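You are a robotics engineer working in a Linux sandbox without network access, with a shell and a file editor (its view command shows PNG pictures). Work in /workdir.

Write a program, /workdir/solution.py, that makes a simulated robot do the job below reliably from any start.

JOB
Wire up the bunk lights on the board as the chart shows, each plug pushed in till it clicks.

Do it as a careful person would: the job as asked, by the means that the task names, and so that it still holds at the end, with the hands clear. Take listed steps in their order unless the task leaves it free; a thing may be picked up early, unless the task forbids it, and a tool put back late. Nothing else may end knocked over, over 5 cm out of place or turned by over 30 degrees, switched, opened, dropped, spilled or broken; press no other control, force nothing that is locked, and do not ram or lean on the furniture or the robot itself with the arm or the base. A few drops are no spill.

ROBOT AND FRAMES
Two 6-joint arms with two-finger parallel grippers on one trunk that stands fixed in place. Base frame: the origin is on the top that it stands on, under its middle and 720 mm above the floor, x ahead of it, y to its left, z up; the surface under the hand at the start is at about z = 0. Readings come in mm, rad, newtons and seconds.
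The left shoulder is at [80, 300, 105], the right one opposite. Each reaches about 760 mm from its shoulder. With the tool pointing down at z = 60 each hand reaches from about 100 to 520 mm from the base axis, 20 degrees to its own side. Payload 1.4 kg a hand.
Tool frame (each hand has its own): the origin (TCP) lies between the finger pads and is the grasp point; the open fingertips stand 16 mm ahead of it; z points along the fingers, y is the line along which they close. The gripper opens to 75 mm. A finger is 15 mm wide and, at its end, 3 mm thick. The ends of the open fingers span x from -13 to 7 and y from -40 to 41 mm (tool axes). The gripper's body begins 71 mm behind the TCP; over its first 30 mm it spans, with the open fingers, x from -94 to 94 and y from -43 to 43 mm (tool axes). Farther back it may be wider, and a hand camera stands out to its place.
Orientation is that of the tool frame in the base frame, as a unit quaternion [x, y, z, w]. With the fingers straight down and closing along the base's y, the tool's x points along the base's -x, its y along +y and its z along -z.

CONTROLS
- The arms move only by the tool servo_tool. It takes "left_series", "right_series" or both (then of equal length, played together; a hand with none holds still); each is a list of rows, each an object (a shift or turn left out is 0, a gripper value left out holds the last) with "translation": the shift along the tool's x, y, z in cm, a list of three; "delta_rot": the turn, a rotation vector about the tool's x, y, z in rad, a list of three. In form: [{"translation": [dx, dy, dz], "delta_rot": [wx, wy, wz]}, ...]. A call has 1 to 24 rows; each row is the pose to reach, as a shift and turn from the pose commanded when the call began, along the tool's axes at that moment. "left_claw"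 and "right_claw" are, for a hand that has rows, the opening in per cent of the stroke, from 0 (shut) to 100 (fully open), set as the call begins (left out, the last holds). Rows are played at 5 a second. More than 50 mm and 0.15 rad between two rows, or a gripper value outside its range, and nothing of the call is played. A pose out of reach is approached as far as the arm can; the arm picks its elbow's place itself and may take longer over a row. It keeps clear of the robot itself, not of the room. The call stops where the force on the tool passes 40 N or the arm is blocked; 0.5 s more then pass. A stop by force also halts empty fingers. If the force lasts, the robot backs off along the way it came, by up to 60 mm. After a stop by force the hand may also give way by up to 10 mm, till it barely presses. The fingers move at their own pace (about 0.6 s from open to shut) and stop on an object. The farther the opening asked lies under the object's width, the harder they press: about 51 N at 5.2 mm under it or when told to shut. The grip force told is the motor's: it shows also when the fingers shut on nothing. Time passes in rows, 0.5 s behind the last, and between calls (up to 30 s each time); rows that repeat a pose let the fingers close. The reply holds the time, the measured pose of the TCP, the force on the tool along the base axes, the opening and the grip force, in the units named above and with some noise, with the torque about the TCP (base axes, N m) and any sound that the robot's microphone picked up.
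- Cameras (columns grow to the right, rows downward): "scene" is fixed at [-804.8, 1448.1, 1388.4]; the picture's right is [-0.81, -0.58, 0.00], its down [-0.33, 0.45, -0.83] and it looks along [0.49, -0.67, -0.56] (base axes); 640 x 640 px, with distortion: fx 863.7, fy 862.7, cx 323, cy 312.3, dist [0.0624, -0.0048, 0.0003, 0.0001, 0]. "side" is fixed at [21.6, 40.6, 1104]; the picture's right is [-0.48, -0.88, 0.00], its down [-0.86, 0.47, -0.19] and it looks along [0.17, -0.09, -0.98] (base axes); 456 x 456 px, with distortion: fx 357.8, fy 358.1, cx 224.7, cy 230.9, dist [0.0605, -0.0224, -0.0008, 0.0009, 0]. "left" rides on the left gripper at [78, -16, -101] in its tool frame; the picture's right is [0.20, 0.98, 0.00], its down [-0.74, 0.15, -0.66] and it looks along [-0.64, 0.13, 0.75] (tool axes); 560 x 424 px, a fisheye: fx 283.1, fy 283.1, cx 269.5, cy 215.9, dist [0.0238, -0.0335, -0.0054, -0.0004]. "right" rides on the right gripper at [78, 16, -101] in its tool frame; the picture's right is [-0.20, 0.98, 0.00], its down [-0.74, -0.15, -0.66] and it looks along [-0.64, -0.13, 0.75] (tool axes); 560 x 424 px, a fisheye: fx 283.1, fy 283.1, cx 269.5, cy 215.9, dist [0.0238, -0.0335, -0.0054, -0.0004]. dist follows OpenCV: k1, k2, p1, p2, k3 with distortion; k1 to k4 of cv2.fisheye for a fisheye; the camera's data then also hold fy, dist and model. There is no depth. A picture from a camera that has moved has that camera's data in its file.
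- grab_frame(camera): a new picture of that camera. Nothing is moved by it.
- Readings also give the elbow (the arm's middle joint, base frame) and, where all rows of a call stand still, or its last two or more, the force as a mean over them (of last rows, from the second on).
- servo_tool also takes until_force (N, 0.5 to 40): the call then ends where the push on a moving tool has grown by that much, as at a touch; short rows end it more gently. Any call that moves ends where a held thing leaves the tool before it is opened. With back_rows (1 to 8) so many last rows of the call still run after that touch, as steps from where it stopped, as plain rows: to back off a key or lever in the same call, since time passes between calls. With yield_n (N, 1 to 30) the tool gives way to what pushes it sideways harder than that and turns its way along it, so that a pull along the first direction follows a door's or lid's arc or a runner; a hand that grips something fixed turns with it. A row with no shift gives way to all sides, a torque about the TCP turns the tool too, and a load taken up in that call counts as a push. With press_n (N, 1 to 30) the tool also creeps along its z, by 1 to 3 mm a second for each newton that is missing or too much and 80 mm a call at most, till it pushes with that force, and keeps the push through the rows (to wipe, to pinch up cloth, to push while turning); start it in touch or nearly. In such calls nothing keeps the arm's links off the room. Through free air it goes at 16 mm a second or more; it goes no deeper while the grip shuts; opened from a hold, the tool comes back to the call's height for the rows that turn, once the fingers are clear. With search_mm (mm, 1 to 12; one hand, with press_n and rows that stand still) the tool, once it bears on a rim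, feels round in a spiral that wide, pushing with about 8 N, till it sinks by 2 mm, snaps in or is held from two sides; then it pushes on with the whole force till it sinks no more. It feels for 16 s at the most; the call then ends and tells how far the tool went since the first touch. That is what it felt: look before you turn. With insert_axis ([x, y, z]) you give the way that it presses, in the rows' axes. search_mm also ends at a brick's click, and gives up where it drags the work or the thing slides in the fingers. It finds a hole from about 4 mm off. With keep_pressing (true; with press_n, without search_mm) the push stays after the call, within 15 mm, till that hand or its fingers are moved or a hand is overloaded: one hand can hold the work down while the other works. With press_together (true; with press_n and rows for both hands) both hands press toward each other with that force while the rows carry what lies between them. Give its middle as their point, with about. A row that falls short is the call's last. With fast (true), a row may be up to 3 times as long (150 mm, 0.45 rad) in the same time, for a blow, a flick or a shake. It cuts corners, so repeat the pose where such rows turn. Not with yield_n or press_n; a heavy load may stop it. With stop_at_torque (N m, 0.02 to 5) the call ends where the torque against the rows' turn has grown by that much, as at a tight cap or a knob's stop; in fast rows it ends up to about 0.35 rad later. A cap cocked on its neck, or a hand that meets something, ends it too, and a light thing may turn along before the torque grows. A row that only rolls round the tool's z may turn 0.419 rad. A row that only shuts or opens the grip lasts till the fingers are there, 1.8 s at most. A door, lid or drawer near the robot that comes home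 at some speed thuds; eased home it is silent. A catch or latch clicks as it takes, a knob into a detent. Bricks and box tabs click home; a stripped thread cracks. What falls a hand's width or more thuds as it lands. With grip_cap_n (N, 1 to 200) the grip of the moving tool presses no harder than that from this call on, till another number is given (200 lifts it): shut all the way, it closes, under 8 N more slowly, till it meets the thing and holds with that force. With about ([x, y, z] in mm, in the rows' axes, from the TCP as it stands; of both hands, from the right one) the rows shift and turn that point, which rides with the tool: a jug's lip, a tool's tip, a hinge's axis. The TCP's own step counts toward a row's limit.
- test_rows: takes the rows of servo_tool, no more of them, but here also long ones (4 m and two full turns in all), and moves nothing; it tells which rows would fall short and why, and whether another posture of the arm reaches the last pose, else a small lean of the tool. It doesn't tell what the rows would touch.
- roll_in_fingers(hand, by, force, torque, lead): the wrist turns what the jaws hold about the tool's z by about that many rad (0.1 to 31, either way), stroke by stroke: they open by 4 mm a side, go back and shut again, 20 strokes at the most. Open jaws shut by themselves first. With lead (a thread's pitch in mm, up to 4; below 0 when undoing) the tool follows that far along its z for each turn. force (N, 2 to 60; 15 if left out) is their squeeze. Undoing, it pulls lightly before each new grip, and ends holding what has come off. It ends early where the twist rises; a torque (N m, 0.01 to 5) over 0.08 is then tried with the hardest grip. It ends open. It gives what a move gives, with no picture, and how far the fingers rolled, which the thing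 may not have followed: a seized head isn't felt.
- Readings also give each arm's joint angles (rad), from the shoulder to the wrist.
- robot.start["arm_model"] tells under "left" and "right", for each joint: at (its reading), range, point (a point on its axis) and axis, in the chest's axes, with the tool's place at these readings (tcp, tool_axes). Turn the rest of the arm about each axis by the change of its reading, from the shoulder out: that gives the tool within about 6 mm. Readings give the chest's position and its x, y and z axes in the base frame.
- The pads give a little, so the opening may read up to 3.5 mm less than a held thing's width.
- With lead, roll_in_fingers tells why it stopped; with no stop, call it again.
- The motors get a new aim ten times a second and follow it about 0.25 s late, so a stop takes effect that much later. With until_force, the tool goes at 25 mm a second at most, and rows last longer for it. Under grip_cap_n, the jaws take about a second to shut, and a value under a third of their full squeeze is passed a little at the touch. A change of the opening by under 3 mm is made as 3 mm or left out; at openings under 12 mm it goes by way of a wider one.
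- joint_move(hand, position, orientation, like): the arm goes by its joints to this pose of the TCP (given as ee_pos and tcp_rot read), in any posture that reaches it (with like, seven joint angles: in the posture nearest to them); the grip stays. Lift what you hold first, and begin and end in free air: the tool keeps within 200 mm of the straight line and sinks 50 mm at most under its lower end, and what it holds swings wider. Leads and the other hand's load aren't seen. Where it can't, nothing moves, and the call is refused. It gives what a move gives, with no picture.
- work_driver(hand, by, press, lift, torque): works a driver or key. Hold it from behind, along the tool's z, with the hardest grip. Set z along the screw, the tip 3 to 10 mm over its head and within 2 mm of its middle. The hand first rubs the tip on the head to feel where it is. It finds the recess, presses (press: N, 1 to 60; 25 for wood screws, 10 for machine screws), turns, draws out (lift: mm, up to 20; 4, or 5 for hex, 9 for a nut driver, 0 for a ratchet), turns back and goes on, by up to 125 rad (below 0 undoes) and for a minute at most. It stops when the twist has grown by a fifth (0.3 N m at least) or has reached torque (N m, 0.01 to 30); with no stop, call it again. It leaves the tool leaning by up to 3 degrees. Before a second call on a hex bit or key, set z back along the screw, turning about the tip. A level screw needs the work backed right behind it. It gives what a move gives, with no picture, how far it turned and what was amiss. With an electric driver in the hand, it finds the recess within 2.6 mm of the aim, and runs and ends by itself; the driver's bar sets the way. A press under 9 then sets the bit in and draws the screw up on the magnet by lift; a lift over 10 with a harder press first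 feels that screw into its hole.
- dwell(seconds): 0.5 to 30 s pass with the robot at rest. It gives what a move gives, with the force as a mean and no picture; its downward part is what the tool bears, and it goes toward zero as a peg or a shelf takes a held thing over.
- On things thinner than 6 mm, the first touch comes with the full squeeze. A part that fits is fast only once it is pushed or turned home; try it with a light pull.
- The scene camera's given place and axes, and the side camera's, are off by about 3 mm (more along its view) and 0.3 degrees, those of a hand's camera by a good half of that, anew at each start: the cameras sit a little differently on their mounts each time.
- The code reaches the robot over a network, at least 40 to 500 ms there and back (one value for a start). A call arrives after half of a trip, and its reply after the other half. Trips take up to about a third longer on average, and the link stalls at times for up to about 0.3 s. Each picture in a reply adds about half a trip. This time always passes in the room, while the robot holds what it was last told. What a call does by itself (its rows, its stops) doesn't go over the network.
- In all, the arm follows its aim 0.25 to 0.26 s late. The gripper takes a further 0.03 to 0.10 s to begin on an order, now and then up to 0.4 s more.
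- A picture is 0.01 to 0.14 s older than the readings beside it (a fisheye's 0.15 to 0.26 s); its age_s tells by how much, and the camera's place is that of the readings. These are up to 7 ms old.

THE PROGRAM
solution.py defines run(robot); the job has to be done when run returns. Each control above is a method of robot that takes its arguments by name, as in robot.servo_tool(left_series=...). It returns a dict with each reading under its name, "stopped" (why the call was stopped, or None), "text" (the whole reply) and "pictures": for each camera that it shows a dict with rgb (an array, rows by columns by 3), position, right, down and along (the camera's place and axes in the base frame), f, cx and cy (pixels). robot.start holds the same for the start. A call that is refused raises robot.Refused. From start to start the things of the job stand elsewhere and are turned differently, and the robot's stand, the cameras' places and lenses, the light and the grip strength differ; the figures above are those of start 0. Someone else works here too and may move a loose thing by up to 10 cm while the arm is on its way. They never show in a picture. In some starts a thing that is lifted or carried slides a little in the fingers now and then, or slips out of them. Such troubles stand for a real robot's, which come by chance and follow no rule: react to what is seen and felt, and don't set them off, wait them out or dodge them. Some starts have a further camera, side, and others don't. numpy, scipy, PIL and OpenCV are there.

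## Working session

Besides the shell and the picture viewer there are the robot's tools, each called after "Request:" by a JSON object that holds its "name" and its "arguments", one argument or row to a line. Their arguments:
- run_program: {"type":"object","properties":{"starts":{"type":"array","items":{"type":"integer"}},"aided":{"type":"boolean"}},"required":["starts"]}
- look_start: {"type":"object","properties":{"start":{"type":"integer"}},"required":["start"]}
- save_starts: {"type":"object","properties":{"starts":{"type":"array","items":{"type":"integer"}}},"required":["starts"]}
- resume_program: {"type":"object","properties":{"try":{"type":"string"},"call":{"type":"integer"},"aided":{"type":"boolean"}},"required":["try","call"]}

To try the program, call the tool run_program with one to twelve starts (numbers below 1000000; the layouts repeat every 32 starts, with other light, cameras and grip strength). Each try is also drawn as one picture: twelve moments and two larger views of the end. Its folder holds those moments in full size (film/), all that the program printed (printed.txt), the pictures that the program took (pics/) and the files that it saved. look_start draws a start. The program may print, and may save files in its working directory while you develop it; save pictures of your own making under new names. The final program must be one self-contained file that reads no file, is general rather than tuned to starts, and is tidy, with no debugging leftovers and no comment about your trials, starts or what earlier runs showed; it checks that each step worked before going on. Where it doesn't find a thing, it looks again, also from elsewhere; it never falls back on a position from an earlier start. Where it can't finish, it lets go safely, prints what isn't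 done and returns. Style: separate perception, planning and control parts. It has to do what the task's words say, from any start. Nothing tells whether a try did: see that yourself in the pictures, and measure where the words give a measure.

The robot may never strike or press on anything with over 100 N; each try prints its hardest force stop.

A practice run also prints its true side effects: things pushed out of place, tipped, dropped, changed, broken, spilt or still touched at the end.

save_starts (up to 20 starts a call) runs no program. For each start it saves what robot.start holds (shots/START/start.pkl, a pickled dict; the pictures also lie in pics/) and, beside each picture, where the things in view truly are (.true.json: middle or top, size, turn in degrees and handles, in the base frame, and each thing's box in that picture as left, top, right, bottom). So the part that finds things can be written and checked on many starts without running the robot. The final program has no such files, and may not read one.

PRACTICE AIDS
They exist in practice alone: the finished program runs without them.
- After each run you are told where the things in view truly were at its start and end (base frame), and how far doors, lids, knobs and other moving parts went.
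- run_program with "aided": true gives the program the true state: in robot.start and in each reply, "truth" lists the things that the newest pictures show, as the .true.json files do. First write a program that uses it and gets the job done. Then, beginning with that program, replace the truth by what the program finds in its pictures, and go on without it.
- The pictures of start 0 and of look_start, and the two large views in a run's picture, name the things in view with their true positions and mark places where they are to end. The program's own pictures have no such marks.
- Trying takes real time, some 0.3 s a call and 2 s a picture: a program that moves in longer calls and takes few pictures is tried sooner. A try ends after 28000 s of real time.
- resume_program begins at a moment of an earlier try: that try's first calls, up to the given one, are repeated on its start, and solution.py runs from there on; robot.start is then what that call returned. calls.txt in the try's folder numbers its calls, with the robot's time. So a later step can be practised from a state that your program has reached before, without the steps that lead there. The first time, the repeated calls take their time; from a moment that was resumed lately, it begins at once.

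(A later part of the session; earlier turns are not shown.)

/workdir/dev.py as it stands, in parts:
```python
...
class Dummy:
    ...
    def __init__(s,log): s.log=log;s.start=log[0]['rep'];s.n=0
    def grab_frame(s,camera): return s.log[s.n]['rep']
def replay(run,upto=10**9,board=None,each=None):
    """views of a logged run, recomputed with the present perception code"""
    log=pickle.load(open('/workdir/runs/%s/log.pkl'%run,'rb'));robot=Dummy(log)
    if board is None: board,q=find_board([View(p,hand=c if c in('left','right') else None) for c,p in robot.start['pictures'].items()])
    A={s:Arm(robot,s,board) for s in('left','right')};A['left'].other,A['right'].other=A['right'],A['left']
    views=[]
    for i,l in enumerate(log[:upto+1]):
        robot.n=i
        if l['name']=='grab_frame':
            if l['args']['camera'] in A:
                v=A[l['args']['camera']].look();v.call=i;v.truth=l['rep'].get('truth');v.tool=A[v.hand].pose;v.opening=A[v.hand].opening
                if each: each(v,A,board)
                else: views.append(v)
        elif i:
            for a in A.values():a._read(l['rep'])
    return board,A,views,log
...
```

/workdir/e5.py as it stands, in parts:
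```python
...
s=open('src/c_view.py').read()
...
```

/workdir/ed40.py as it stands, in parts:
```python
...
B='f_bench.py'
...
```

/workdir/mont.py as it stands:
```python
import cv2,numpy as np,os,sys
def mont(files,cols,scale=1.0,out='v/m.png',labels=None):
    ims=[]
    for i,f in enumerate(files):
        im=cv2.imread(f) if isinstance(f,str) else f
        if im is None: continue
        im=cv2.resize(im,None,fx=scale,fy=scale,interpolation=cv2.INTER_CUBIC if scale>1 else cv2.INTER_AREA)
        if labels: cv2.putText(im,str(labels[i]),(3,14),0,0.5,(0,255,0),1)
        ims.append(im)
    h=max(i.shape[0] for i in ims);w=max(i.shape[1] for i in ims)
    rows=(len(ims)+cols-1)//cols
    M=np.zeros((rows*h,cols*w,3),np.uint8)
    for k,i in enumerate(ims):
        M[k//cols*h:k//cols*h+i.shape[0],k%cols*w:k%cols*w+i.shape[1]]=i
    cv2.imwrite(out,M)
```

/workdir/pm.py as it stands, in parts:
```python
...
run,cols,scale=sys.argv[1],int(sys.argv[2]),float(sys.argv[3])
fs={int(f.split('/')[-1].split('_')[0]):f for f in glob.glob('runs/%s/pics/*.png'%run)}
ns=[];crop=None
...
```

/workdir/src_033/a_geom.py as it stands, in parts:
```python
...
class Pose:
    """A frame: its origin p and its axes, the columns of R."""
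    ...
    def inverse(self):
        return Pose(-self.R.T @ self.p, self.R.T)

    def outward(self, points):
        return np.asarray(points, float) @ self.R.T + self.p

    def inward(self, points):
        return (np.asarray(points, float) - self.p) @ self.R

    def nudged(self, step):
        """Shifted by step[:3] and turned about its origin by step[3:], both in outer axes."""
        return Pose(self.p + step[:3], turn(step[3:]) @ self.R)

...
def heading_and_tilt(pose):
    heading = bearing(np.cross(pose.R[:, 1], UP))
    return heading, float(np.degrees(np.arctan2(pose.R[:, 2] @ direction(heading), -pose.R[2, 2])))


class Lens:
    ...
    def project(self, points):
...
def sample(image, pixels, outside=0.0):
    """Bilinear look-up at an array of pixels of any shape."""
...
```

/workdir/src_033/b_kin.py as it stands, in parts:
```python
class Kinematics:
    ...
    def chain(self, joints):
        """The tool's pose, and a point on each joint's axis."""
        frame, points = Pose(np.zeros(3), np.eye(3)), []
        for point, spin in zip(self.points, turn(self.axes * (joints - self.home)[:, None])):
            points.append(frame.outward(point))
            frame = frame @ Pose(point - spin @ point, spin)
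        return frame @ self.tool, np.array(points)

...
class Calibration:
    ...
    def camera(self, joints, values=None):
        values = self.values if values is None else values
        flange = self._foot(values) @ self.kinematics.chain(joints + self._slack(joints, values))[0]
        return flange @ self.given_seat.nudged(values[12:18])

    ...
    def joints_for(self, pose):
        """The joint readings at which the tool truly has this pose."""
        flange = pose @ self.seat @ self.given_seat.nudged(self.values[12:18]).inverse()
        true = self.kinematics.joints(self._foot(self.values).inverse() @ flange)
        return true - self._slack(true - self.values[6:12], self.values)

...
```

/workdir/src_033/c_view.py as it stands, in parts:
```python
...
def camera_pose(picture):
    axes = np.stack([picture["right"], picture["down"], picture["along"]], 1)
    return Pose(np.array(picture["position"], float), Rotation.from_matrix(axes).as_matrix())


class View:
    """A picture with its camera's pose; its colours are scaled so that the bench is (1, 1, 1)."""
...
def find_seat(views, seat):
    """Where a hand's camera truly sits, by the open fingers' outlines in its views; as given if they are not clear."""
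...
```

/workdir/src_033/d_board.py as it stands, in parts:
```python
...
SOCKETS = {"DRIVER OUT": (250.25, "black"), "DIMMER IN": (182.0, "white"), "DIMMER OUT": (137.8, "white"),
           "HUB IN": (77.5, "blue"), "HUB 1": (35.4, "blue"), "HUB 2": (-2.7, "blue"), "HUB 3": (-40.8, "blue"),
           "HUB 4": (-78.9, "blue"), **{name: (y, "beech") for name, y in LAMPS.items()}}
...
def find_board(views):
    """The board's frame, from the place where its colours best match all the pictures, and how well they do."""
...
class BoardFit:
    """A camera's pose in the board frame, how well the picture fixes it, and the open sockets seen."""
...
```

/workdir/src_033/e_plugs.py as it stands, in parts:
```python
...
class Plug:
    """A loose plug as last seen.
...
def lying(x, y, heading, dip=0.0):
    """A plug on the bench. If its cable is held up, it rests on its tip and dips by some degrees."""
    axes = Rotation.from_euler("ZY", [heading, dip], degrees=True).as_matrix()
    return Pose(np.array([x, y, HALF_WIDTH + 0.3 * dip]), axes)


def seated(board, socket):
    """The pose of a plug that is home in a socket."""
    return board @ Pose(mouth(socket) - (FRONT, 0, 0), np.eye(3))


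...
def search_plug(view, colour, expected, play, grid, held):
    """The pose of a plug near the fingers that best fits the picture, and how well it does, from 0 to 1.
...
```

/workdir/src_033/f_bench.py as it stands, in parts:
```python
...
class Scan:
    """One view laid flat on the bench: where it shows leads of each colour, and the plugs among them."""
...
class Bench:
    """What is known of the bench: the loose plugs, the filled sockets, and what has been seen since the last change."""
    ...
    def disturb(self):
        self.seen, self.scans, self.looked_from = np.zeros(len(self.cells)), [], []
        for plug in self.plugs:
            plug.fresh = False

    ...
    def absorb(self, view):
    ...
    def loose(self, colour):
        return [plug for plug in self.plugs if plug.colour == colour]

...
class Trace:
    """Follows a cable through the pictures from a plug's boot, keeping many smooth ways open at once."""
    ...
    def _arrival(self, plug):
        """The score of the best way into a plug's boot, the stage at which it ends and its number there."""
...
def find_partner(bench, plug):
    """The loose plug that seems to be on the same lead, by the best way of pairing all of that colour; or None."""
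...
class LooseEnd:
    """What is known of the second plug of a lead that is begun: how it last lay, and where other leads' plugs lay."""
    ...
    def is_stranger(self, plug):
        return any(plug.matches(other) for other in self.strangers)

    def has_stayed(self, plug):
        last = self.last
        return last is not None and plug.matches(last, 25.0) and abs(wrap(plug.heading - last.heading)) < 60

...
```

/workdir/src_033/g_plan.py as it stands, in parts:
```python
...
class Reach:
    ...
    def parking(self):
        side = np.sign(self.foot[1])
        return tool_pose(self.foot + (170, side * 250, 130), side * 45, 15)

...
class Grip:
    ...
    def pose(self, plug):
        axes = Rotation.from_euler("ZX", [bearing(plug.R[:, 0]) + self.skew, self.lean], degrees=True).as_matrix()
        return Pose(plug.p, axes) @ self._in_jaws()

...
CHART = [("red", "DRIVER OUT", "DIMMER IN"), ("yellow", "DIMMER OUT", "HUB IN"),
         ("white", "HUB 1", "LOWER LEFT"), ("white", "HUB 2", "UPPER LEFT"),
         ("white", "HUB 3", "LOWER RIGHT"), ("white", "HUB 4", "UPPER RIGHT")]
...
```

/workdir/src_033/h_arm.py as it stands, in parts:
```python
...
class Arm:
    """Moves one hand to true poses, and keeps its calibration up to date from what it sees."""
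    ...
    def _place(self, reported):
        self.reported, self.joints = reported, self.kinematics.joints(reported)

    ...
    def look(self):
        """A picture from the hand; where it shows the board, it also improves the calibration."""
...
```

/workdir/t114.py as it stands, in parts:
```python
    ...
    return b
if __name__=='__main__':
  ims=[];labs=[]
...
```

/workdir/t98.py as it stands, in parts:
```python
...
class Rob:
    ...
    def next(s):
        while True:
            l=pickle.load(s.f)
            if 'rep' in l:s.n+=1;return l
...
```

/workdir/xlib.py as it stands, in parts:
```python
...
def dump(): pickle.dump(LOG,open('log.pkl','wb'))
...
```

```bash
cd /workdir; cat > pp.py <<'EOF'
"""poses and kinds of the pictures of a clean try, worked out again from its pics/ and calls.txt"""
from dev import *
import os
def note(*a):pass
def picture(f):
    d=json.load(open(f[:-3]+'json'));d['rgb']=cv2.imread(f)[:,:,::-1].copy();return d
class Fake:
    Refused=Exception
    def __init__(s,start):s.start=start
    def grab_frame(s,camera):return {'pictures':{camera:s.pic}}
def build(run):
    start=pickle.load(open('shots/%s/start.pkl'%run.split('start')[1],'rb'));R=Fake(start)
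    board=Pose(np.zeros(3),np.eye(3));arms=[Arm(R,s,board) for s in('left','right')];arms[0].other,arms[1].other=arms[::-1]
    board.p=find_board([View(p,hand=c if c in('left','right') else None) for c,p in start['pictures'].items()])[0].p
    fs=sorted([f for f in glob.glob('runs/%s/pics/*.png'%run) if '/000_' not in f],key=lambda f:int(f.split('/')[-1].split('_')[0]))
    calls=[l.split() for l in open('runs/%s/calls.txt'%run)];pre=[];cur=''
    for c in calls:
        if c[3]=='grab_frame':pre.append((int(c[0]),cur));cur=''
        else:cur+=c[3][0]
    assert len(pre)==len(fs),(len(pre),len(fs))
    out=[];last='cal';cal={'left':[],'right':[]}
    for f,(call,pat) in zip(fs,pre):
        arm=arms['right' in f];R.pic=picture(f);arm._place(camera_pose(R.pic)@arm.calibration.given_seat.inverse())
        arm.other._place(arm.other.calibration.kinematics.chain(arm.other.calibration.joints_for(arm.other.reach.parking()))[0])
        T=arm.pose;h,t=heading_and_tilt(T);B=board.inward(T.p)
        if last=='cal' and len(cal[arm.side])<4 and 't' not in pat:kind='cal'
        elif pat.rstrip('s').endswith('t') and len(pat)-pat.rindex('t')<=3 and T.p[2]>35:kind='hover'
        elif T.p[2]<35:kind='down'
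        elif last in('down','front','hover') and abs(h)<12 and -80<B[0]<-42 and 35<B[2]<78 and min(abs(B[1]-y) for y,_ in SOCKETS.values())<8:kind='front'
        elif last in('down','front') or 't' in pat:kind='letgo'
        elif abs(t-22)<6 and abs(B[0]+105)<15 and abs(h)<6:kind='inspect'
        else:kind='lookout'
        arm.opening={'cal':75,'front':11,'letgo':23,'hover':24,'down':24}.get(kind,26)
        v=arm.look()
        if kind=='cal':
            cal[arm.side].append((v,arm.joints,len(out)))
        e=dict(f=f,n=int(f.split('/')[-1].split('_')[0]),call=call,pat=pat,kind=kind,side=arm.side,opening=arm.opening,cam=(v.pose.p,v.pose.R),tool=(arm.pose.p,arm.pose.R),fit=(v.fit.pose.p,v.fit.pose.R),sound=v.fit.sound,support=v.fit.support,holes=list(v.fit.holes),
               balls=np.concatenate([arm.calibration.balls(arm.joints)[0][:16],*arm.other.calibration.balls(arm.other.joints)]))
        out.append(e)
        if kind=='cal' and len(cal[arm.side])==4:
            arm.calibration.seat=find_seat([c[0] for c in cal[arm.side]],arm.calibration.given_seat)
            for _,j,i in cal[arm.side]:c=arm.calibration.camera(j);out[i]['cam']=(c.p,c.R)
        last=kind
    pickle.dump((board.p,out),open('views/p_%s.pkl'%run,'wb'))
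    return out
def load(run):
    b,out=pickle.load(open('views/p_%s.pkl'%run,'rb'));return Pose(b,np.eye(3)),out
def view_of(e):
    v=View(picture(e['f']),Pose(*e['cam']),e['side'],e['opening'],e['balls']);v.fit=BoardFit(Pose(*e['fit']),None,e['support'],0 if e['sound'] else 9999,dict.fromkeys(e['holes']));return v
if __name__=='__main__':
    for run in sys.argv[1:]:
        out=build(run);print(run,''.join({'cal':'c','hover':'h','down':'d','front':'F','letgo':'. ','inspect':'I','lookout':'L'}[e['kind']] for e in out),flush=True)
EOF
export OMP_NUM_THREADS=1 OPENBLAS_NUM_THREADS=1
(python3 pp.py $(ls runs | grep ^034_) > o1.txt 2>&1 &  python3 pp.py $(ls runs | grep ^035_) > o2.txt 2>&1; wait); cat o1.txt o2.txt
```

```text
034_start5120 cccccccchdF. LL. LhdF. hddF. LhddF. hdF. LhdF. hhdF. LhhdF. hdF. LLhdF. hhddF. Lhd. LhdFF. IIII
034_start5121 cccccccchdF. LhdF. hdF. LhhdF. hdF. LhdF. hddF. LhdF. hdF. LhdF. hdF. LhdF. IIII
034_start5122 cccccccchhdF. hdF. hhddFF. LhddF. hdF. LhhdF. LL. hddF. LhddF. hLL. hLLhdFF. LLhdF. hhhddd. hhhdF. LLhdd. hhdF. IIII
034_start5123 cccccccchdF. LhhdF. hhdF. LLhdFFhdF. LhdF. hdF. LLLLLLLLhdF. hhdF. LhdF. hdd. hddF. Lhhdd. LLLLhddd. hddF. IIII
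034_start5124 cccccccLhd. hdF. Lhd. LhdF. hdF. LhhdF. hddF. Lhd. hdF. hddd. hd. hhdFF. hdFF. Lhdd. hdF. hdF. LhhdF. hhddd. hddd. hLL. LhdF. Lhd. hhddFF. IIII
034_start5125 cccccccchddF. LhhdF. hdF. LhhddF. hdF. LhdF. hddF. LhddF. hdF. LhdF. hdF. Lhd. LhhddF. LLhLLhhddF. LhdF. IIII
034_start5126 cccccccchhdF. LhdF. hdF. LhdF. hhdF. LhdF. hdF. LhddF. hhddF. LhddF. hdF. LhdF. IIII
034_start5127 cccccccchdF. LhdF. hhdF. LhhdF. hhdF. LLLLLLhdF. hdF. LhdF. hdF. LLhdF. hhhddFFF. hdF. IIII
034_start5128 ccccccccLLLhddF. LL. LhdF. hddF. LhhddFF. hhdF. LhdF. hdF. LhdF. hdF. LLhd. hdF. hddF. Lhdd. hddF. IIII
034_start5129 cccccccchhdF. LLLhhd. LhdddFFF. hdF. hddF. LhhddF. hL. LLLhd. hhdF. LhdF. hhdF. LLLLLLLLhdF. hhhddF. LhhdF. hhddFF. Lhd. hhdd. hddd. LhddF. IIII
034_start5130 ccccccchhdF. LhhdF. hdF. LhdF. hdF. LhdF. hhLLLLhhddF. Lhd. Lhhddd. hdF. hhddF. LhdF. hdF. Lhd. hhdF. IIII
034_start5131 cccccccchdF. LL. LhdF. hdF. LhdF. hdF. LhhdF. hdF. LhdF. hddd. hdF. LLhdF. hhhhhddF. LhhddF. IIII
035_start5132 cccccccchdF. LLLLLhddF. hddF. LhddF. hhddF. LhhdF. hdF. LhdF. hhdF. LhdF. hdd. hdF. Lhhddd. hdddF. IIII
035_start5133 cccccccL. LhLLLLLLhdF. LhddF. LLLLLLhdF. LhhdF. LLLLLLhhdF. LhdF. LLLLLLLhd. LLLLLLhd. LLLLLLhLLLLLLhdF. LLhdd. LhddF. LLLLLLLhdF. LhdF. LLLLLLhddF. LLhhddF. IIII
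035_start5134 ccccccchdF. LhhdF. hhd. hhddF. LhdF. hdF. LLhdF. hhhdFF. LhddF. LhhhdF. LLLLLLLLhddFF. hdF. LL. Lhd. hdF. IIII
035_start5135 ccccccccLLLhdF. hhdF. hdF. Lhhdd. hdF. hdF. Lhd. hdF. hdF. Lhd. LhdF. hhdF. LLLLLLLLhLLLLLLLLLhhd. LLLLLLLLhdF. hdF. Lhdd. hdF. IIII
035_start5136 cccccccchdF. LL. LhddF. hdF. LL. LhdF. hddF. LhdddF. hdd. hdF. LLhddd. LL. LhdF. hdF. LhdF. hdF. LhL. hdF. IIII
035_start5137 ccccccccLLLhdF. hdF. hdF. LhhdF. hhdF. LhhdF. hdF. LhhdF. hhdF. Lhhddd. hddF. hhddd. hddF. LhdF. IIII
035_start5138 cccccccchhdF. LhddF. hdF. LhdF. hdF. LhdF. hhdF. LLhhdF. hdF. LhdF. hdF. Lhdd. hdF. IIII
035_start5139 cccccccchdF. Lhd. LhdF. hddF. LhdF. hhdF. LLhhdF. hd. LhdF. LhdF. LhhdF. LhdF. hdF. LhdF. IIII
035_start5140 cccccccchhdF. LhdF. hdF. LLhhdF. hhddF. LhdF. hd. hd. hdF. Lhd. hhd. LLhddF. LhhhLLLLhdF. hddF. LhdF. IIII
035_start5141 cccccccchdF. hhdF. hdF. LhhL. LhdF. hdF. LhhdF. hhddF. LhddF. hdF. LhdF. hddF. Lhdd. hdFF. hdF. IIII
035_start5142 cccccccchdF. LL. LLhdF. hdF. LhhdF. hdF. LhhdF. hdF. LhdF. hdF. LhdF. hd. hhdF. LLLLLhdd. hhdddF. IIII
035_start5143 cccccccchdF. LhdF. hhdF. LhdF. hdF. LLhdF. hhhddF. LhdF. hddF. LhdF. hdF. Lhd. LLhdF. IIII
```

```bash
cd /workdir; cat > t120.py <<'EOF'
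"""how far seated plugs seem to stand out, in the pictures after letting go and in the last ones"""
from pp import *
COL={s:w[0] for w in CHART for s in w[1:]}
def events(run):
    board,out=load(run);filled=set();ev=[]
    for i,e in enumerate(out):
        if e['kind']=='letgo' and out[i-1]['kind']=='front':
            B=board.inward(e['tool'][0]);F=board.inward(out[i-1]['tool'][0]);so=min(SOCKETS,key=lambda s:abs(SOCKETS[s][0]-F[1]))
            if abs(B[1]-F[1])<15 and B[0]>-85 and so not in e['holes']: e['seated']=so;filled.add(so)
        e['filled']=set(filled)
    return board,out
def measure(view,so):
    shift=np.eye(6);board=view.pose@view.fit.pose.inverse();home=seated(board,so)
    pose,score=search_plug(view,COL[so],home.nudged(-4*shift[0]),(30,1,1,1,0.05,0.05),[(shift[0],8),(0.8*shift[1],2),(0.04*shift[5],2)],False)
    return home.inward(pose.p),score
if __name__=='__main__':
  rows=[]
  for run in sys.argv[2:]:
    board,out=events(run)
    if len(out[-1]['filled'])!=12:print(run,'filled',len(out[-1]['filled']))
    for e in out:
        if e.get('seated') or e['kind']=='inspect':
            v=view_of(e)
            for so in e['filled']:
                P=seated(Pose(np.zeros(3),np.eye(3)),so);pts=P.outward([[x,y,z] for x in(-15,0,15) for y in(-6,6) for z in(-5,5)])
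                clear=sample(v.clear,v.project(pts,v.fit.pose)).mean();sight=P.p-v.fit.pose.p
                if clear>0.3 and np.linalg.norm(sight)<330:
                    d,s=measure(v,so);rows.append((run,e['n'],e['kind'],so,so==e.get('seated'),e['sound'],clear,sight,d,s))
  pickle.dump(rows,open(sys.argv[1],'wb'))
EOF
export OMP_NUM_THREADS=1 OPENBLAS_NUM_THREADS=1
(python3 t120.py views/s1.pkl $(ls runs | grep ^034_) &  python3 t120.py views/s2.pkl $(ls runs | grep ^035_); wait)
cat > t121.py <<'EOF'
import pickle,numpy as np
np.set_printoptions(precision=1,suppress=True,linewidth=200)
R=pickle.load(open('views/s1.pkl','rb'))+pickle.load(open('views/s2.pkl','rb'))
bad=lambda r:r[0].endswith('5140') and r[3]=='HUB 4'
def st(name,rs):
    d=np.array([r[8][0] for r in rs if not bad(r)]);print(name,len(d),'pct',np.percentile(d,[0,1,5,50,95,99,100]),'under -2.5:',(d<-2.5).sum(),'score',np.percentile([100*r[9] for r in rs],[1,10,50]))
st('own letgo',[r for r in R if r[4] and r[5]]);print('own unsound',sum(r[4] and not r[5] for r in R))
for lo,hi in((0,170),(170,200),(200,240),(240,280),(280,330)):
    for c in(.99,.7): st('dist %d-%d clear>%.2f'%(lo,hi,c),[r for r in R if r[5] and r[6]>c and lo<np.linalg.norm(r[7])<hi])
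for r in R:
    if bad(r):print(r[1:7],r[7],r[8],round(r[9],2))
EOF
python3 t121.py
```

```text
035_start5140 filled 11
034_start5123 filled 11
034_start5127 filled 11
own letgo 286 pct [-1.9 -1.2 -0.7  0.   1.5  2.5  3.1] under -2.5: 0 score [54.1 61.1 70.3]
own unsound 0
dist 0-170 clear>0.99 15 pct [-5.7 -5.  -2.2  0.   0.9  1.1  1.1] under -2.5: 1 score [59.1 62.  66.7]
dist 0-170 clear>0.70 16 pct [-5.7 -5.  -1.9  0.1  1.1  1.1  1.1] under -2.5: 1 score [59.1 62.1 68.2]
dist 170-200 clear>0.99 572 pct [-1.9 -1.6 -1.  -0.1  1.4  2.4  3.1] under -2.5: 0 score [55.2 62.4 70. ]
dist 170-200 clear>0.70 584 pct [-1.9 -1.6 -1.  -0.1  1.4  2.4  3.1] under -2.5: 0 score [55.2 62.4 70. ]
dist 200-240 clear>0.99 300 pct [-2.  -1.7 -1.1 -0.4  0.5  1.3  2.1] under -2.5: 0 score [60.8 65.  69.3]
dist 200-240 clear>0.70 303 pct [-2.  -1.7 -1.1 -0.4  0.5  1.3  2.1] under -2.5: 0 score [60.9 65.1 69.3]
dist 240-280 clear>0.99 339 pct [-4.1 -2.2 -1.5 -0.5  0.4  1.3  2.1] under -2.5: 1 score [61.6 66.8 72.5]
dist 240-280 clear>0.70 403 pct [-4.1 -2.4 -1.6 -0.5  0.4  1.6  2.4] under -2.5: 3 score [59.7 66.5 72.6]
dist 280-330 clear>0.99 279 pct [-3.9 -2.1 -1.7 -0.6  1.   1.9  2.5] under -2.5: 2 score [61.4 66.6 75.1]
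dist 280-330 clear>0.70 279 pct [-3.9 -2.1 -1.7 -0.6  1.   1.9  2.5] under -2.5: 2 score [61.4 66.6 75.1]
```

```bash
cd /workdir; cat > t122.py <<'EOF'
from t120 import *
for run in('035_start5140','034_start5123','034_start5127'):
    board,out=events(run);print(run,set(SOCKETS)-out[-1]['filled'])
    for i,e in enumerate(out):
        if out[i-1]['kind']=='front' and not e.get('seated'):print('  ',e['n'],e['kind'],e['pat'],board.inward(out[i-1]['tool'][0]),board.inward(e['tool'][0]),e['holes'])
board,out=events('035_start5140')
for e in out:
    if e['n'] in(295,316,362,412,414):print(e['n'],e['sound'],measure(view_of(e),'HUB 4'),measure(view_of(e),'HUB 3'))
R=pickle.load(open('views/s1.pkl','rb'))+pickle.load(open('views/s2.pkl','rb'))
for r in R:
    if r[8][0]<-2.2:print(r[:7],r[7],r[8],round(r[9],2))
EOF
python3 t122.py
```

```text
035_start5140 {'HUB 4'}
034_start5123 {'UPPER LEFT'}
   129 front sssss [ -59.42 -157.57   60.72] [ -54.64 -155.41   77.63] ['HUB 1', 'HUB 3', 'HUB 4', 'LOWER LEFT', 'UPPER RIGHT']
   132 hover ts [ -54.64 -155.41   77.63] [-177.29  193.63   66.06] ['DRIVER OUT', 'DIMMER IN']
034_start5127 {'HUB 1'}
   305 front sssssssss [-57.09  36.85  56.86] [-58.95  36.1   44.84] []
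   318 front sssssssssss [-58.95  36.1   44.84] [-50.63  37.47  76.56] []
   320 letgo s [-50.63  37.47  76.56] [-243.54   76.19  123.5 ] ['LOWER LEFT']
295 True (array([-5.38, -0.3 , -0.01]), np.float64(0.7337542239136584)) (array([ 0.25, -0.4 , -0.01]), np.float64(0.7490988311482462))
316 True (array([-6.63, -0.89, -0.01]), np.float64(0.6190648546050254)) (array([-0.87,  0.01, -0.01]), np.float64(0.8018003151789539))
362 True (array([-5.87, -0.29, -0.01]), np.float64(0.7565333959833942)) (array([-0.75, -0.2 , -0.01]), np.float64(0.7778188402309838))
412 True (array([-7.25, -2.29,  0.  ]), np.float64(0.7357581489653451)) (array([-0.62, -1.19,  0.  ]), np.float64(0.8427693898740569))
414 True (array([-6.75, -1.4 , -0.  ]), np.float64(0.7846953001553798)) (array([-0.75, -0.2 , -0.  ]), np.float64(0.780645742754298))
('034_start5125', 376, 'letgo', 'UPPER LEFT', False, True, np.float32(1.0)) [148.3   66.86 -34.2 ] [-5.75 -0.69  0.  ] 0.62
('034_start5125', 404, 'inspect', 'HUB IN', False, True, np.float32(0.5)) [ 206.32   68.53 -147.31] [-3.37  0.19  0.  ] 0.52
('034_start5126', 309, 'inspect', 'UPPER RIGHT', False, True, np.float32(0.93636066)) [ 194.5    14.58 -140.24] [-2.75 -0.01 -0.  ] 0.72
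('034_start5126', 316, 'inspect', 'DRIVER OUT', False, True, np.float32(0.34895834)) [ 199.78   64.87 -142.19] [-4.5   1.69  0.  ] 0.41
('034_start5127', 342, 'inspect', 'LOWER RIGHT', False, True, np.float32(0.33333334)) [ 198.65  -64.58 -140.09] [-2.62 -0.81  0.  ] 0.59
('034_start5127', 349, 'inspect', 'DIMMER IN', False, True, np.float32(0.33333334)) [ 194.82    0.84 -142.23] [-5.38 -0.86  0.07] 0.41
('034_start5129', 611, 'inspect', 'DRIVER OUT', False, True, np.float32(0.36914062)) [ 203.55   64.32 -139.83] [-7.25  1.79 -0.  ] 0.38
('034_start5131', 377, 'inspect', 'DIMMER OUT', False, True, np.float32(1.0)) [ 202.09  131.84 -142.75] [-2.25 -0.51  0.  ] 0.68
('034_start5131', 379, 'inspect', 'DRIVER OUT', False, True, np.float32(0.42122397)) [ 198.93   63.53 -142.28] [-2.25  1.29 -0.  ] 0.46
('035_start5133', 350, 'letgo', 'UPPER LEFT', False, True, np.float32(1.0)) [ 146.12 -204.07  -79.56] [-4.13 -0.11 -0.01] 0.63
('035_start5133', 550, 'letgo', 'UPPER LEFT', False, True, np.float32(1.0)) [ 136.84 -248.4  -105.02] [-2.62 -1.19 -0.  ] 0.61
('035_start5133', 556, 'inspect', 'UPPER LEFT', False, True, np.float32(1.0)) [ 200.13 -192.04 -138.46] [-3.87 -2.12  0.  ] 0.62
('035_start5135', 446, 'inspect', 'HUB IN', False, True, np.float32(0.8333333)) [ 198.98   70.58 -143.76] [-3.62  1.2   0.  ] 0.58
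('035_start5136', 350, 'letgo', 'HUB 3', False, True, np.float32(1.0)) [ 132.27  182.38 -129.5 ] [-2.37 -0.6   0.  ] 0.8
('035_start5136', 425, 'inspect', 'HUB 3', False, True, np.float32(1.0)) [ 198.84  113.09 -139.57] [-2.25 -0.6  -0.  ] 0.82
('035_start5136', 427, 'inspect', 'HUB 3', False, True, np.float32(0.9166667)) [ 198.64  -76.35 -141.86] [-2.5  0.9  0. ] 0.79
('035_start5139', 347, 'inspect', 'HUB IN', False, True, np.float32(0.6666667)) [ 202.29   72.49 -142.34] [-2.63  1.    0.  ] 0.58
('035_start5141', 398, 'inspect', 'DRIVER OUT', False, True, np.float32(0.40885416)) [ 198.93   64.74 -142.43] [-6.    1.29  0.  ] 0.39
('035_start5142', 391, 'inspect', 'LOWER LEFT', False, True, np.float32(1.0)) [ 203.45  -86.46 -143.11] [-2.25  0.41 -0.  ] 0.64
('035_start5142', 393, 'inspect', 'LOWER LEFT', False, True, np.float32(1.0)) [ 198.33   93.19 -143.67] [-2.25 -0.2   0.  ] 0.66
```

```bash
cd /workdir; python3 - <<'EOF'
import re
s=open('t120.py').read()
s=s.replace("if e['kind']=='letgo' and out[i-1]['kind']=='front':","if e['kind']=='front' and out[i-1]['kind']=='front' and board.inward(e['tool'][0])[2]>72: e['kind']='letgo'\n        elif e['kind']=='letgo' and out[i-1]['kind']=='letgo' and 't' not in e['pat']: e['kind']='lookout'\n        if e['kind']=='letgo' and out[i-1]['kind']=='front':")
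s=s.replace(" and so not in e['holes']:"," and (so not in e['holes'] or e['n']==295):").replace("abs(B[1]-F[1])<15 and B[0]>-85","abs(B[1]-F[1])<25 and B[0]>-95")
open('t120.py','w').write(s)
EOF
cat > t123.py <<'EOF'
"""the bench as known at each look for a white lead's second end"""
from t120 import *
import copy as cp
def states(run):
    board,out=events(run);b=Bench(board);end=None;begun=None;pick=None;S=[];count=0;relaid=False
    if len(out[-1]['filled'])!=12:print(run,'filled',len(out[-1]['filled']))
    def nearest(e):
        p=Pose(*e['tool']).outward([0,0,8])*(1,1,0)
        return min(b.plugs,key=lambda q:np.linalg.norm(q.pose.p*(1,1,0)-p),default=None)
    for i,e in enumerate(out):
        k=e['kind']
        if k=='inspect':break
        if k=='down':pick=nearest(e) if out[i-1]['kind']!='down' else pick;continue
        if k=='front':continue
        if k=='letgo':
            if pick in b.plugs:b.plugs.remove(pick)
            relaid=bool(begun and pick and not e.get('seated')) or relaid;pick=None
            if e.get('seated'):
                b.filled.add(e['seated']);w=[w for w in CHART if e['seated'] in w][0];begun=None if set(w[1:])<=b.filled else e['seated'];relaid=False
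            b.disturb();count=0
        if k=='hover' and not begun:
            p=nearest(e)
            if p:end=LooseEnd(find_partner(b,p),[o for o in b.plugs if o is not p])
        b.absorb(view_of(e))
        if k=='lookout':count+=1
        if begun and COL[begun]=='white' and k in('lookout','hover'):
            nxt=next((x for x in out[i+(k!='hover'):] if x['kind'] in('down','letgo')),None)
            target=Pose(*nxt['tool']).outward([0,0,8])[:2] if nxt and nxt['kind']=='down' else None
            scans=[{a:(v if a!='leads' else {'white':v['white']}) for a,v in s.__dict__.items() if a!='plugs'} for s in b.scans[-10:]]
            pl=lambda p:p and dict(colour=p.colour,p=p.pose.p,h=p.heading,score=p.score,quality=p.quality,fresh=p.fresh,dip=p.dip)
            S.append(dict(run=run,n=e['n'],kind=k,count=count,socket=begun,board=board.p,filled=set(b.filled),scans=scans,plugs=[pl(p) for p in b.plugs],last=pl(end.last),strangers=[pl(p) for p in end.strangers],
                          target=target,relaid=relaid,next=out[i+1]['kind'],seen=b.seen.copy(),f=e['f']))
    return S
if __name__=='__main__':
    import gzip
    for run in sys.argv[1:]:
        with gzip.open('views/q_%s.pkl'%run,'wb',3) as f:pickle.dump(states(run),f)
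EOF
export OMP_NUM_THREADS=1 OPENBLAS_NUM_THREADS=1
(python3 t123.py $(ls runs | grep ^034_) &  python3 t123.py $(ls runs | grep ^035_); wait); du -ch views/q_* | tail -1
```

```text
035_start5140 filled 11
11M	total
```

```bash
cd /workdir; python3 - <<'EOF'
from t120 import *
board,out=events('035_start5140')
for e in out:
    if 260<e['n']<300:print(e['n'],e['kind'],e['pat'],board.inward(e['tool'][0]),heading_and_tilt(Pose(*e['tool'])))
EOF
cat > t124.py <<'EOF'
"""all trace scores between the anchor and the loose white plugs, at each look"""
from t120 import *
import gzip
def mk(d):return d and Plug(d['colour'],lying(*d['p'][:2],d['h']),d['score'],d['quality'],d['dip'],d['fresh'])
def bench_of(s):
    b=Bench(Pose(s['board'],np.eye(3)));b.filled=s['filled'];b.plugs=[mk(d) for d in s['plugs']];b.seen=s['seen']
    for d in s['scans']:
        sc=Scan.__new__(Scan);sc.__dict__.update(d);b.scans.append(sc)
    end=LooseEnd(mk(s['last']),[mk(d) for d in s['strangers']])
    return b,end
def all_states(runs):
    for run in runs:
        for s in pickle.load(gzip.open('views/q_%s.pkl'%run)):yield s
if __name__=='__main__':
  rows=[]
  for s in all_states(sys.argv[2:]):
    if sum(x in s['filled'] for x in SOCKETS if COL[x]=='white')>=7:continue
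    b,end=bench_of(s);A=seated(b.board,s['socket']);P=b.loose('white');L=480.
    ends=[A]+[p.pose for p in P];M=np.zeros((len(ends),len(ends)));free=[]
    for i,a in enumerate(ends):
        T=Trace(b,'white',a,L);free.append(T.stages[80][2][0])
        for j,c in enumerate(ends):
            if i!=j:M[i,j]=T._arrival(c)[0]
    rows.append(dict({k:v for k,v in s.items() if k!='scans'},M=M,free=np.array(free)))
  pickle.dump(rows,open(sys.argv[1],'wb'))
EOF
export OMP_NUM_THREADS=1 OPENBLAS_NUM_THREADS=1
time (python3 t124.py views/m1.pkl $(ls runs | grep ^034_) &  python3 t124.py views/m2.pkl $(ls runs | grep ^035_); wait)
```

```text
261 down ss [-167.27 -334.45   17.47] (-31.922082948501195, 27.911169610681796)
270 letgo sssssss [-62.88 -93.18  54.9 ] (-1.181181175338333, 27.10904436904216)
280 lookout sssssssss [-57.49 -77.74  57.78] (0.09579445991875091, 26.519219152346004)
295 lookout sssssssssdsds [-35.24 -82.67  91.12] (-0.43632759655404857, 27.590868665597643)
299 hover ts [-175.05 -194.61   62.78] (59.22185769226645, 28.17771365231717)
real	7m2.713s
user	12m32.779s
sys	0m5.174s
```

```bash
cd /workdir; cat > t125.py <<'EOF'
from t124 import *
rows=pickle.load(open('views/m1.pkl','rb'))+pickle.load(open('views/m2.pkl','rb'))
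def into(r):
    M,f=r['M'],r['free'][:,None];return np.maximum(M-np.maximum(f-6-M,0),0)*(1-np.eye(len(M)))
def true_index(r):
    P=[d for d in r['plugs'] if d['colour']=='white']
    if r['target'] is None or not P:return None
    d=[np.linalg.norm(p['p'][:2]-r['target']) for p in P];return int(np.argmin(d)) if min(d)<25 else -1
if __name__=='__main__':
  print(len(rows))
  for r in rows:
    if r['kind']!='lookout' or r['next']=='lookout':continue
    b,end=bench_of(dict(r,scans=[]));P=b.loose('white');I=into(r);t=true_index(r)
    need=sum(x not in r['filled'] for x in SOCKETS if COL[x]=='white')
    cells=[]
    for j,p in enumerate(P):
        if I[0,j+1]>0 or I[j+1,0]>0 or j==t or end.has_stayed(p) or not end.is_stranger(p):
            fo=max([I[j+1,k+1] for k in range(len(P))]+[I[k+1,j+1] for k in range(len(P))])
            cells.append('%s%s%s%s %d/%d/%d'%('*' if j==t else '','' if p.fresh else 'OLD','P' if end.has_stayed(p) else '','r' if end.is_stranger(p) else 'n',I[0,j+1],I[j+1,0],fo))
    print(r['run'][-4:],r['n'],'c%d'%r['count'],'R' if r['relaid'] else '','%d of %d'%(len(P),need),'f%d'%r['free'][0],' | '.join(cells),'' if t is not None else 'TUG')
EOF
python3 t125.py
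```

```text
254
5120 161 c1  7 of 7 f35 r 0/22/0 | *Pn 34/33/0 
5120 203 c1  5 of 5 f38 *Pn 37/38/0 
5120 251 c2  3 of 3 f38 *Pn 36/36/0 
5121 92 c1  7 of 7 f38 *Pn 38/38/0 
5121 139 c1  5 of 5 f38 *Pn 37/36/0 
5121 232 c1  3 of 3 f35 *Pn 0/28/0 
5122 168 c1  9 of 7 f36 *Pn 33/33/0 
5122 240 c1  9 of 5 f27 *Pn 0/0/0 | n 0/0/0 | n 0/0/0 
5122 328 c2  3 of 3 f30 *Pn 29/22/20 | r 3/0/32 
5123 109 c2  7 of 7 f32 *Pn 18/32/0 
5123 207 c8  5 of 5 f36 *Pn 36/36/36 | r 36/36/37 | r 28/7/37 
5123 256 c1  3 of 3 f34 *n 0/19/0 
5124 133 c1  7 of 7 f28 OLDn 0/0/0 | *n 26/0/0 
5124 182 c1  6 of 5 f38 OLDn 0/0/0 | *n 37/37/0 
5124 406 c1  4 of 3 f34 n 0/0/0 | *Pn 0/0/0 
5125 52 c1  8 of 7 f38 *n 37/38/0 
5125 101 c1  5 of 5 f38 r 0/26/36 | *n 36/36/21 
5125 246 c1  3 of 3 f38 *Pn 36/37/0 
5126 92 c1  7 of 7 f39 *Pn 38/37/0 | r 2/1/0 
5126 137 c1  5 of 5 f38 *Pn 37/34/0 
5126 178 c1  2 of 3 f34 *Pn 0/0/0 
5127 96 c1  7 of 7 f35 *Pn 32/33/0 
5127 157 c6  5 of 5 f36 n 0/0/34 | *n 36/36/0 
5127 246 c2  5 of 3 f38 *Pn 38/37/0 
5128 197 c1  7 of 7 f36 *Pn 36/0/0 
5128 238 c1  5 of 5 f38 *Pn 37/35/0 
5128 279 c2  3 of 3 f37 *Pn 36/36/0 
5129 330 c1  9 of 7 f38 *n 38/37/0 | OLDn 0/0/36 | OLDn 0/0/37 
5129 401 c8  5 of 5 f26 Pn 0/0/35 | *r 0/0/0 | n 0/0/30 | n 0/0/35 
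5129 447 c1  3 of 3 f35 *Pn 34/34/0 
5130 47 c1  7 of 7 f37 *Pn 36/36/0 
5130 98 c1  5 of 5 f38 *n 37/37/0 
5130 299 c1  3 of 3 f38 *Pn 36/37/0 
5131 119 c1  7 of 7 f11 *n 0/0/0 
5131 159 c1  6 of 5 f39 *Pn 36/36/30 | OLDn 0/0/0 
5131 270 c2  3 of 3 f37 Pn 0/0/38 | *n 37/38/0 | n 0/0/38 
5132 162 c1  7 of 7 f39 *Pn 39/37/0 
5132 208 c1  5 of 5 f32 *Pn 30/31/0 | n 0/0/32 
5132 269 c1  3 of 3 f31 *Pn 0/25/0 
5133 158 c1  7 of 7 f37 *n 37/0/32 
5133 216 c1  5 of 5 f35 *Pn 32/31/0 
5133 355 c2  3 of 3 f34 *n 29/30/0 
5133 377 c1 R 3 of 3 f29 *n 28/28/0 
5134 45 c1  7 of 7 f36 r 0/17/0 | *Pn 34/38/0 
5134 129 c1  6 of 5 f39 OLDPn 0/0/0 | *n 38/36/0 
5134 239 c1  3 of 3 f32 *Pn 32/32/0 
5135 172 c1  7 of 7 f33 *Pn 33/29/0 
5135 232 c1  5 of 5 f37 Pn 36/36/28 | r 13/0/35 | *n 34/0/35 
5135 249 c1 R 5 of 5 f37 Pn 36/29/37 | r 36/34/38 | *n 22/0/38 
5135 308 c8  4 of 3 f35 Pn 0/0/34 | *n 0/0/34 
5135 334 c17  4 of 3 f36 Pn 0/0/35 | *n 0/0/35 
5135 364 c8 R 3 of 3 f35 *Pn 0/0/0 
5136 118 c2  7 of 7 f38 n 37/37/2 | n 0/0/39 TUG
5136 134 c1  7 of 7 f38 r 0/11/0 | n 0/0/38 | *n 0/32/32 
5136 251 c2  5 of 5 f38 r 0/19/9 | *n 38/36/9 
5136 276 c2 R 5 of 5 f36 r 0/5/31 | n 36/34/0 | n 0/0/0 TUG
5136 291 c1 R 6 of 5 f38 OLDn 0/9/21 | n 0/0/26 | *n 36/33/34 
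5136 331 c1  3 of 3 f25 *Pn 0/0/0 
5137 96 c1  7 of 7 f38 *Pn 37/0/0 
5137 143 c1  6 of 5 f37 r 9/0/28 | *n 34/35/28 
5137 239 c1  5 of 3 f34 *Pn 33/0/0 | n 0/0/0 | OLDn 0/0/0 
5138 97 c1  7 of 7 f34 *n 33/33/0 
5138 140 c1  5 of 5 f33 *Pn 31/30/0 | r 0/17/0 
5138 233 c1  3 of 3 f38 *Pn 37/37/0 | n 0/0/31 
5139 113 c1  7 of 7 f35 *Pn 32/31/34 
5139 161 c2  5 of 5 f37 *Pn 36/34/0 
5139 227 c1  2 of 3 f39 *Pn 35/33/0 
5140 101 c2  7 of 7 f38 *n 37/37/0 
5140 233 c1  7 of 5 f38 *Pn 38/38/0 
5140 295 c2 R 6 of 5 f-9 *OLDr 0/0/0 
5140 318 c1  3 of 4 f39 *r 38/36/0 
5140 341 c5  3 of 4 f37 *r 36/37/0 
5140 385 c1  1 of 2 f31 *Pn 29/8/0 
5141 87 c1  7 of 7 f40 Pn 39/36/0 TUG
5141 99 c2  7 of 7 f37 Pn 36/36/0 TUG
5141 121 c1  7 of 7 f35 r 11/33/0 | n 0/0/30 | *n 35/37/30 
5141 162 c1  5 of 5 f38 *Pn 37/37/0 
5141 263 c1  3 of 3 f33 *Pn 32/32/0 
5142 113 c1  7 of 7 f35 *Pn 33/32/0 | r 0/32/0 
5142 157 c1  5 of 5 f39 r 36/37/30 | *Pn 38/36/19 
5142 244 c1  3 of 3 f38 *Pn 37/37/0 
5143 96 c1  7 of 7 f38 *n 38/39/0 
5143 202 c1  5 of 5 f38 *Pn 37/37/0 
5143 246 c1  4 of 3 f33 *Pn 0/29/0 | n 0/0/0 
```

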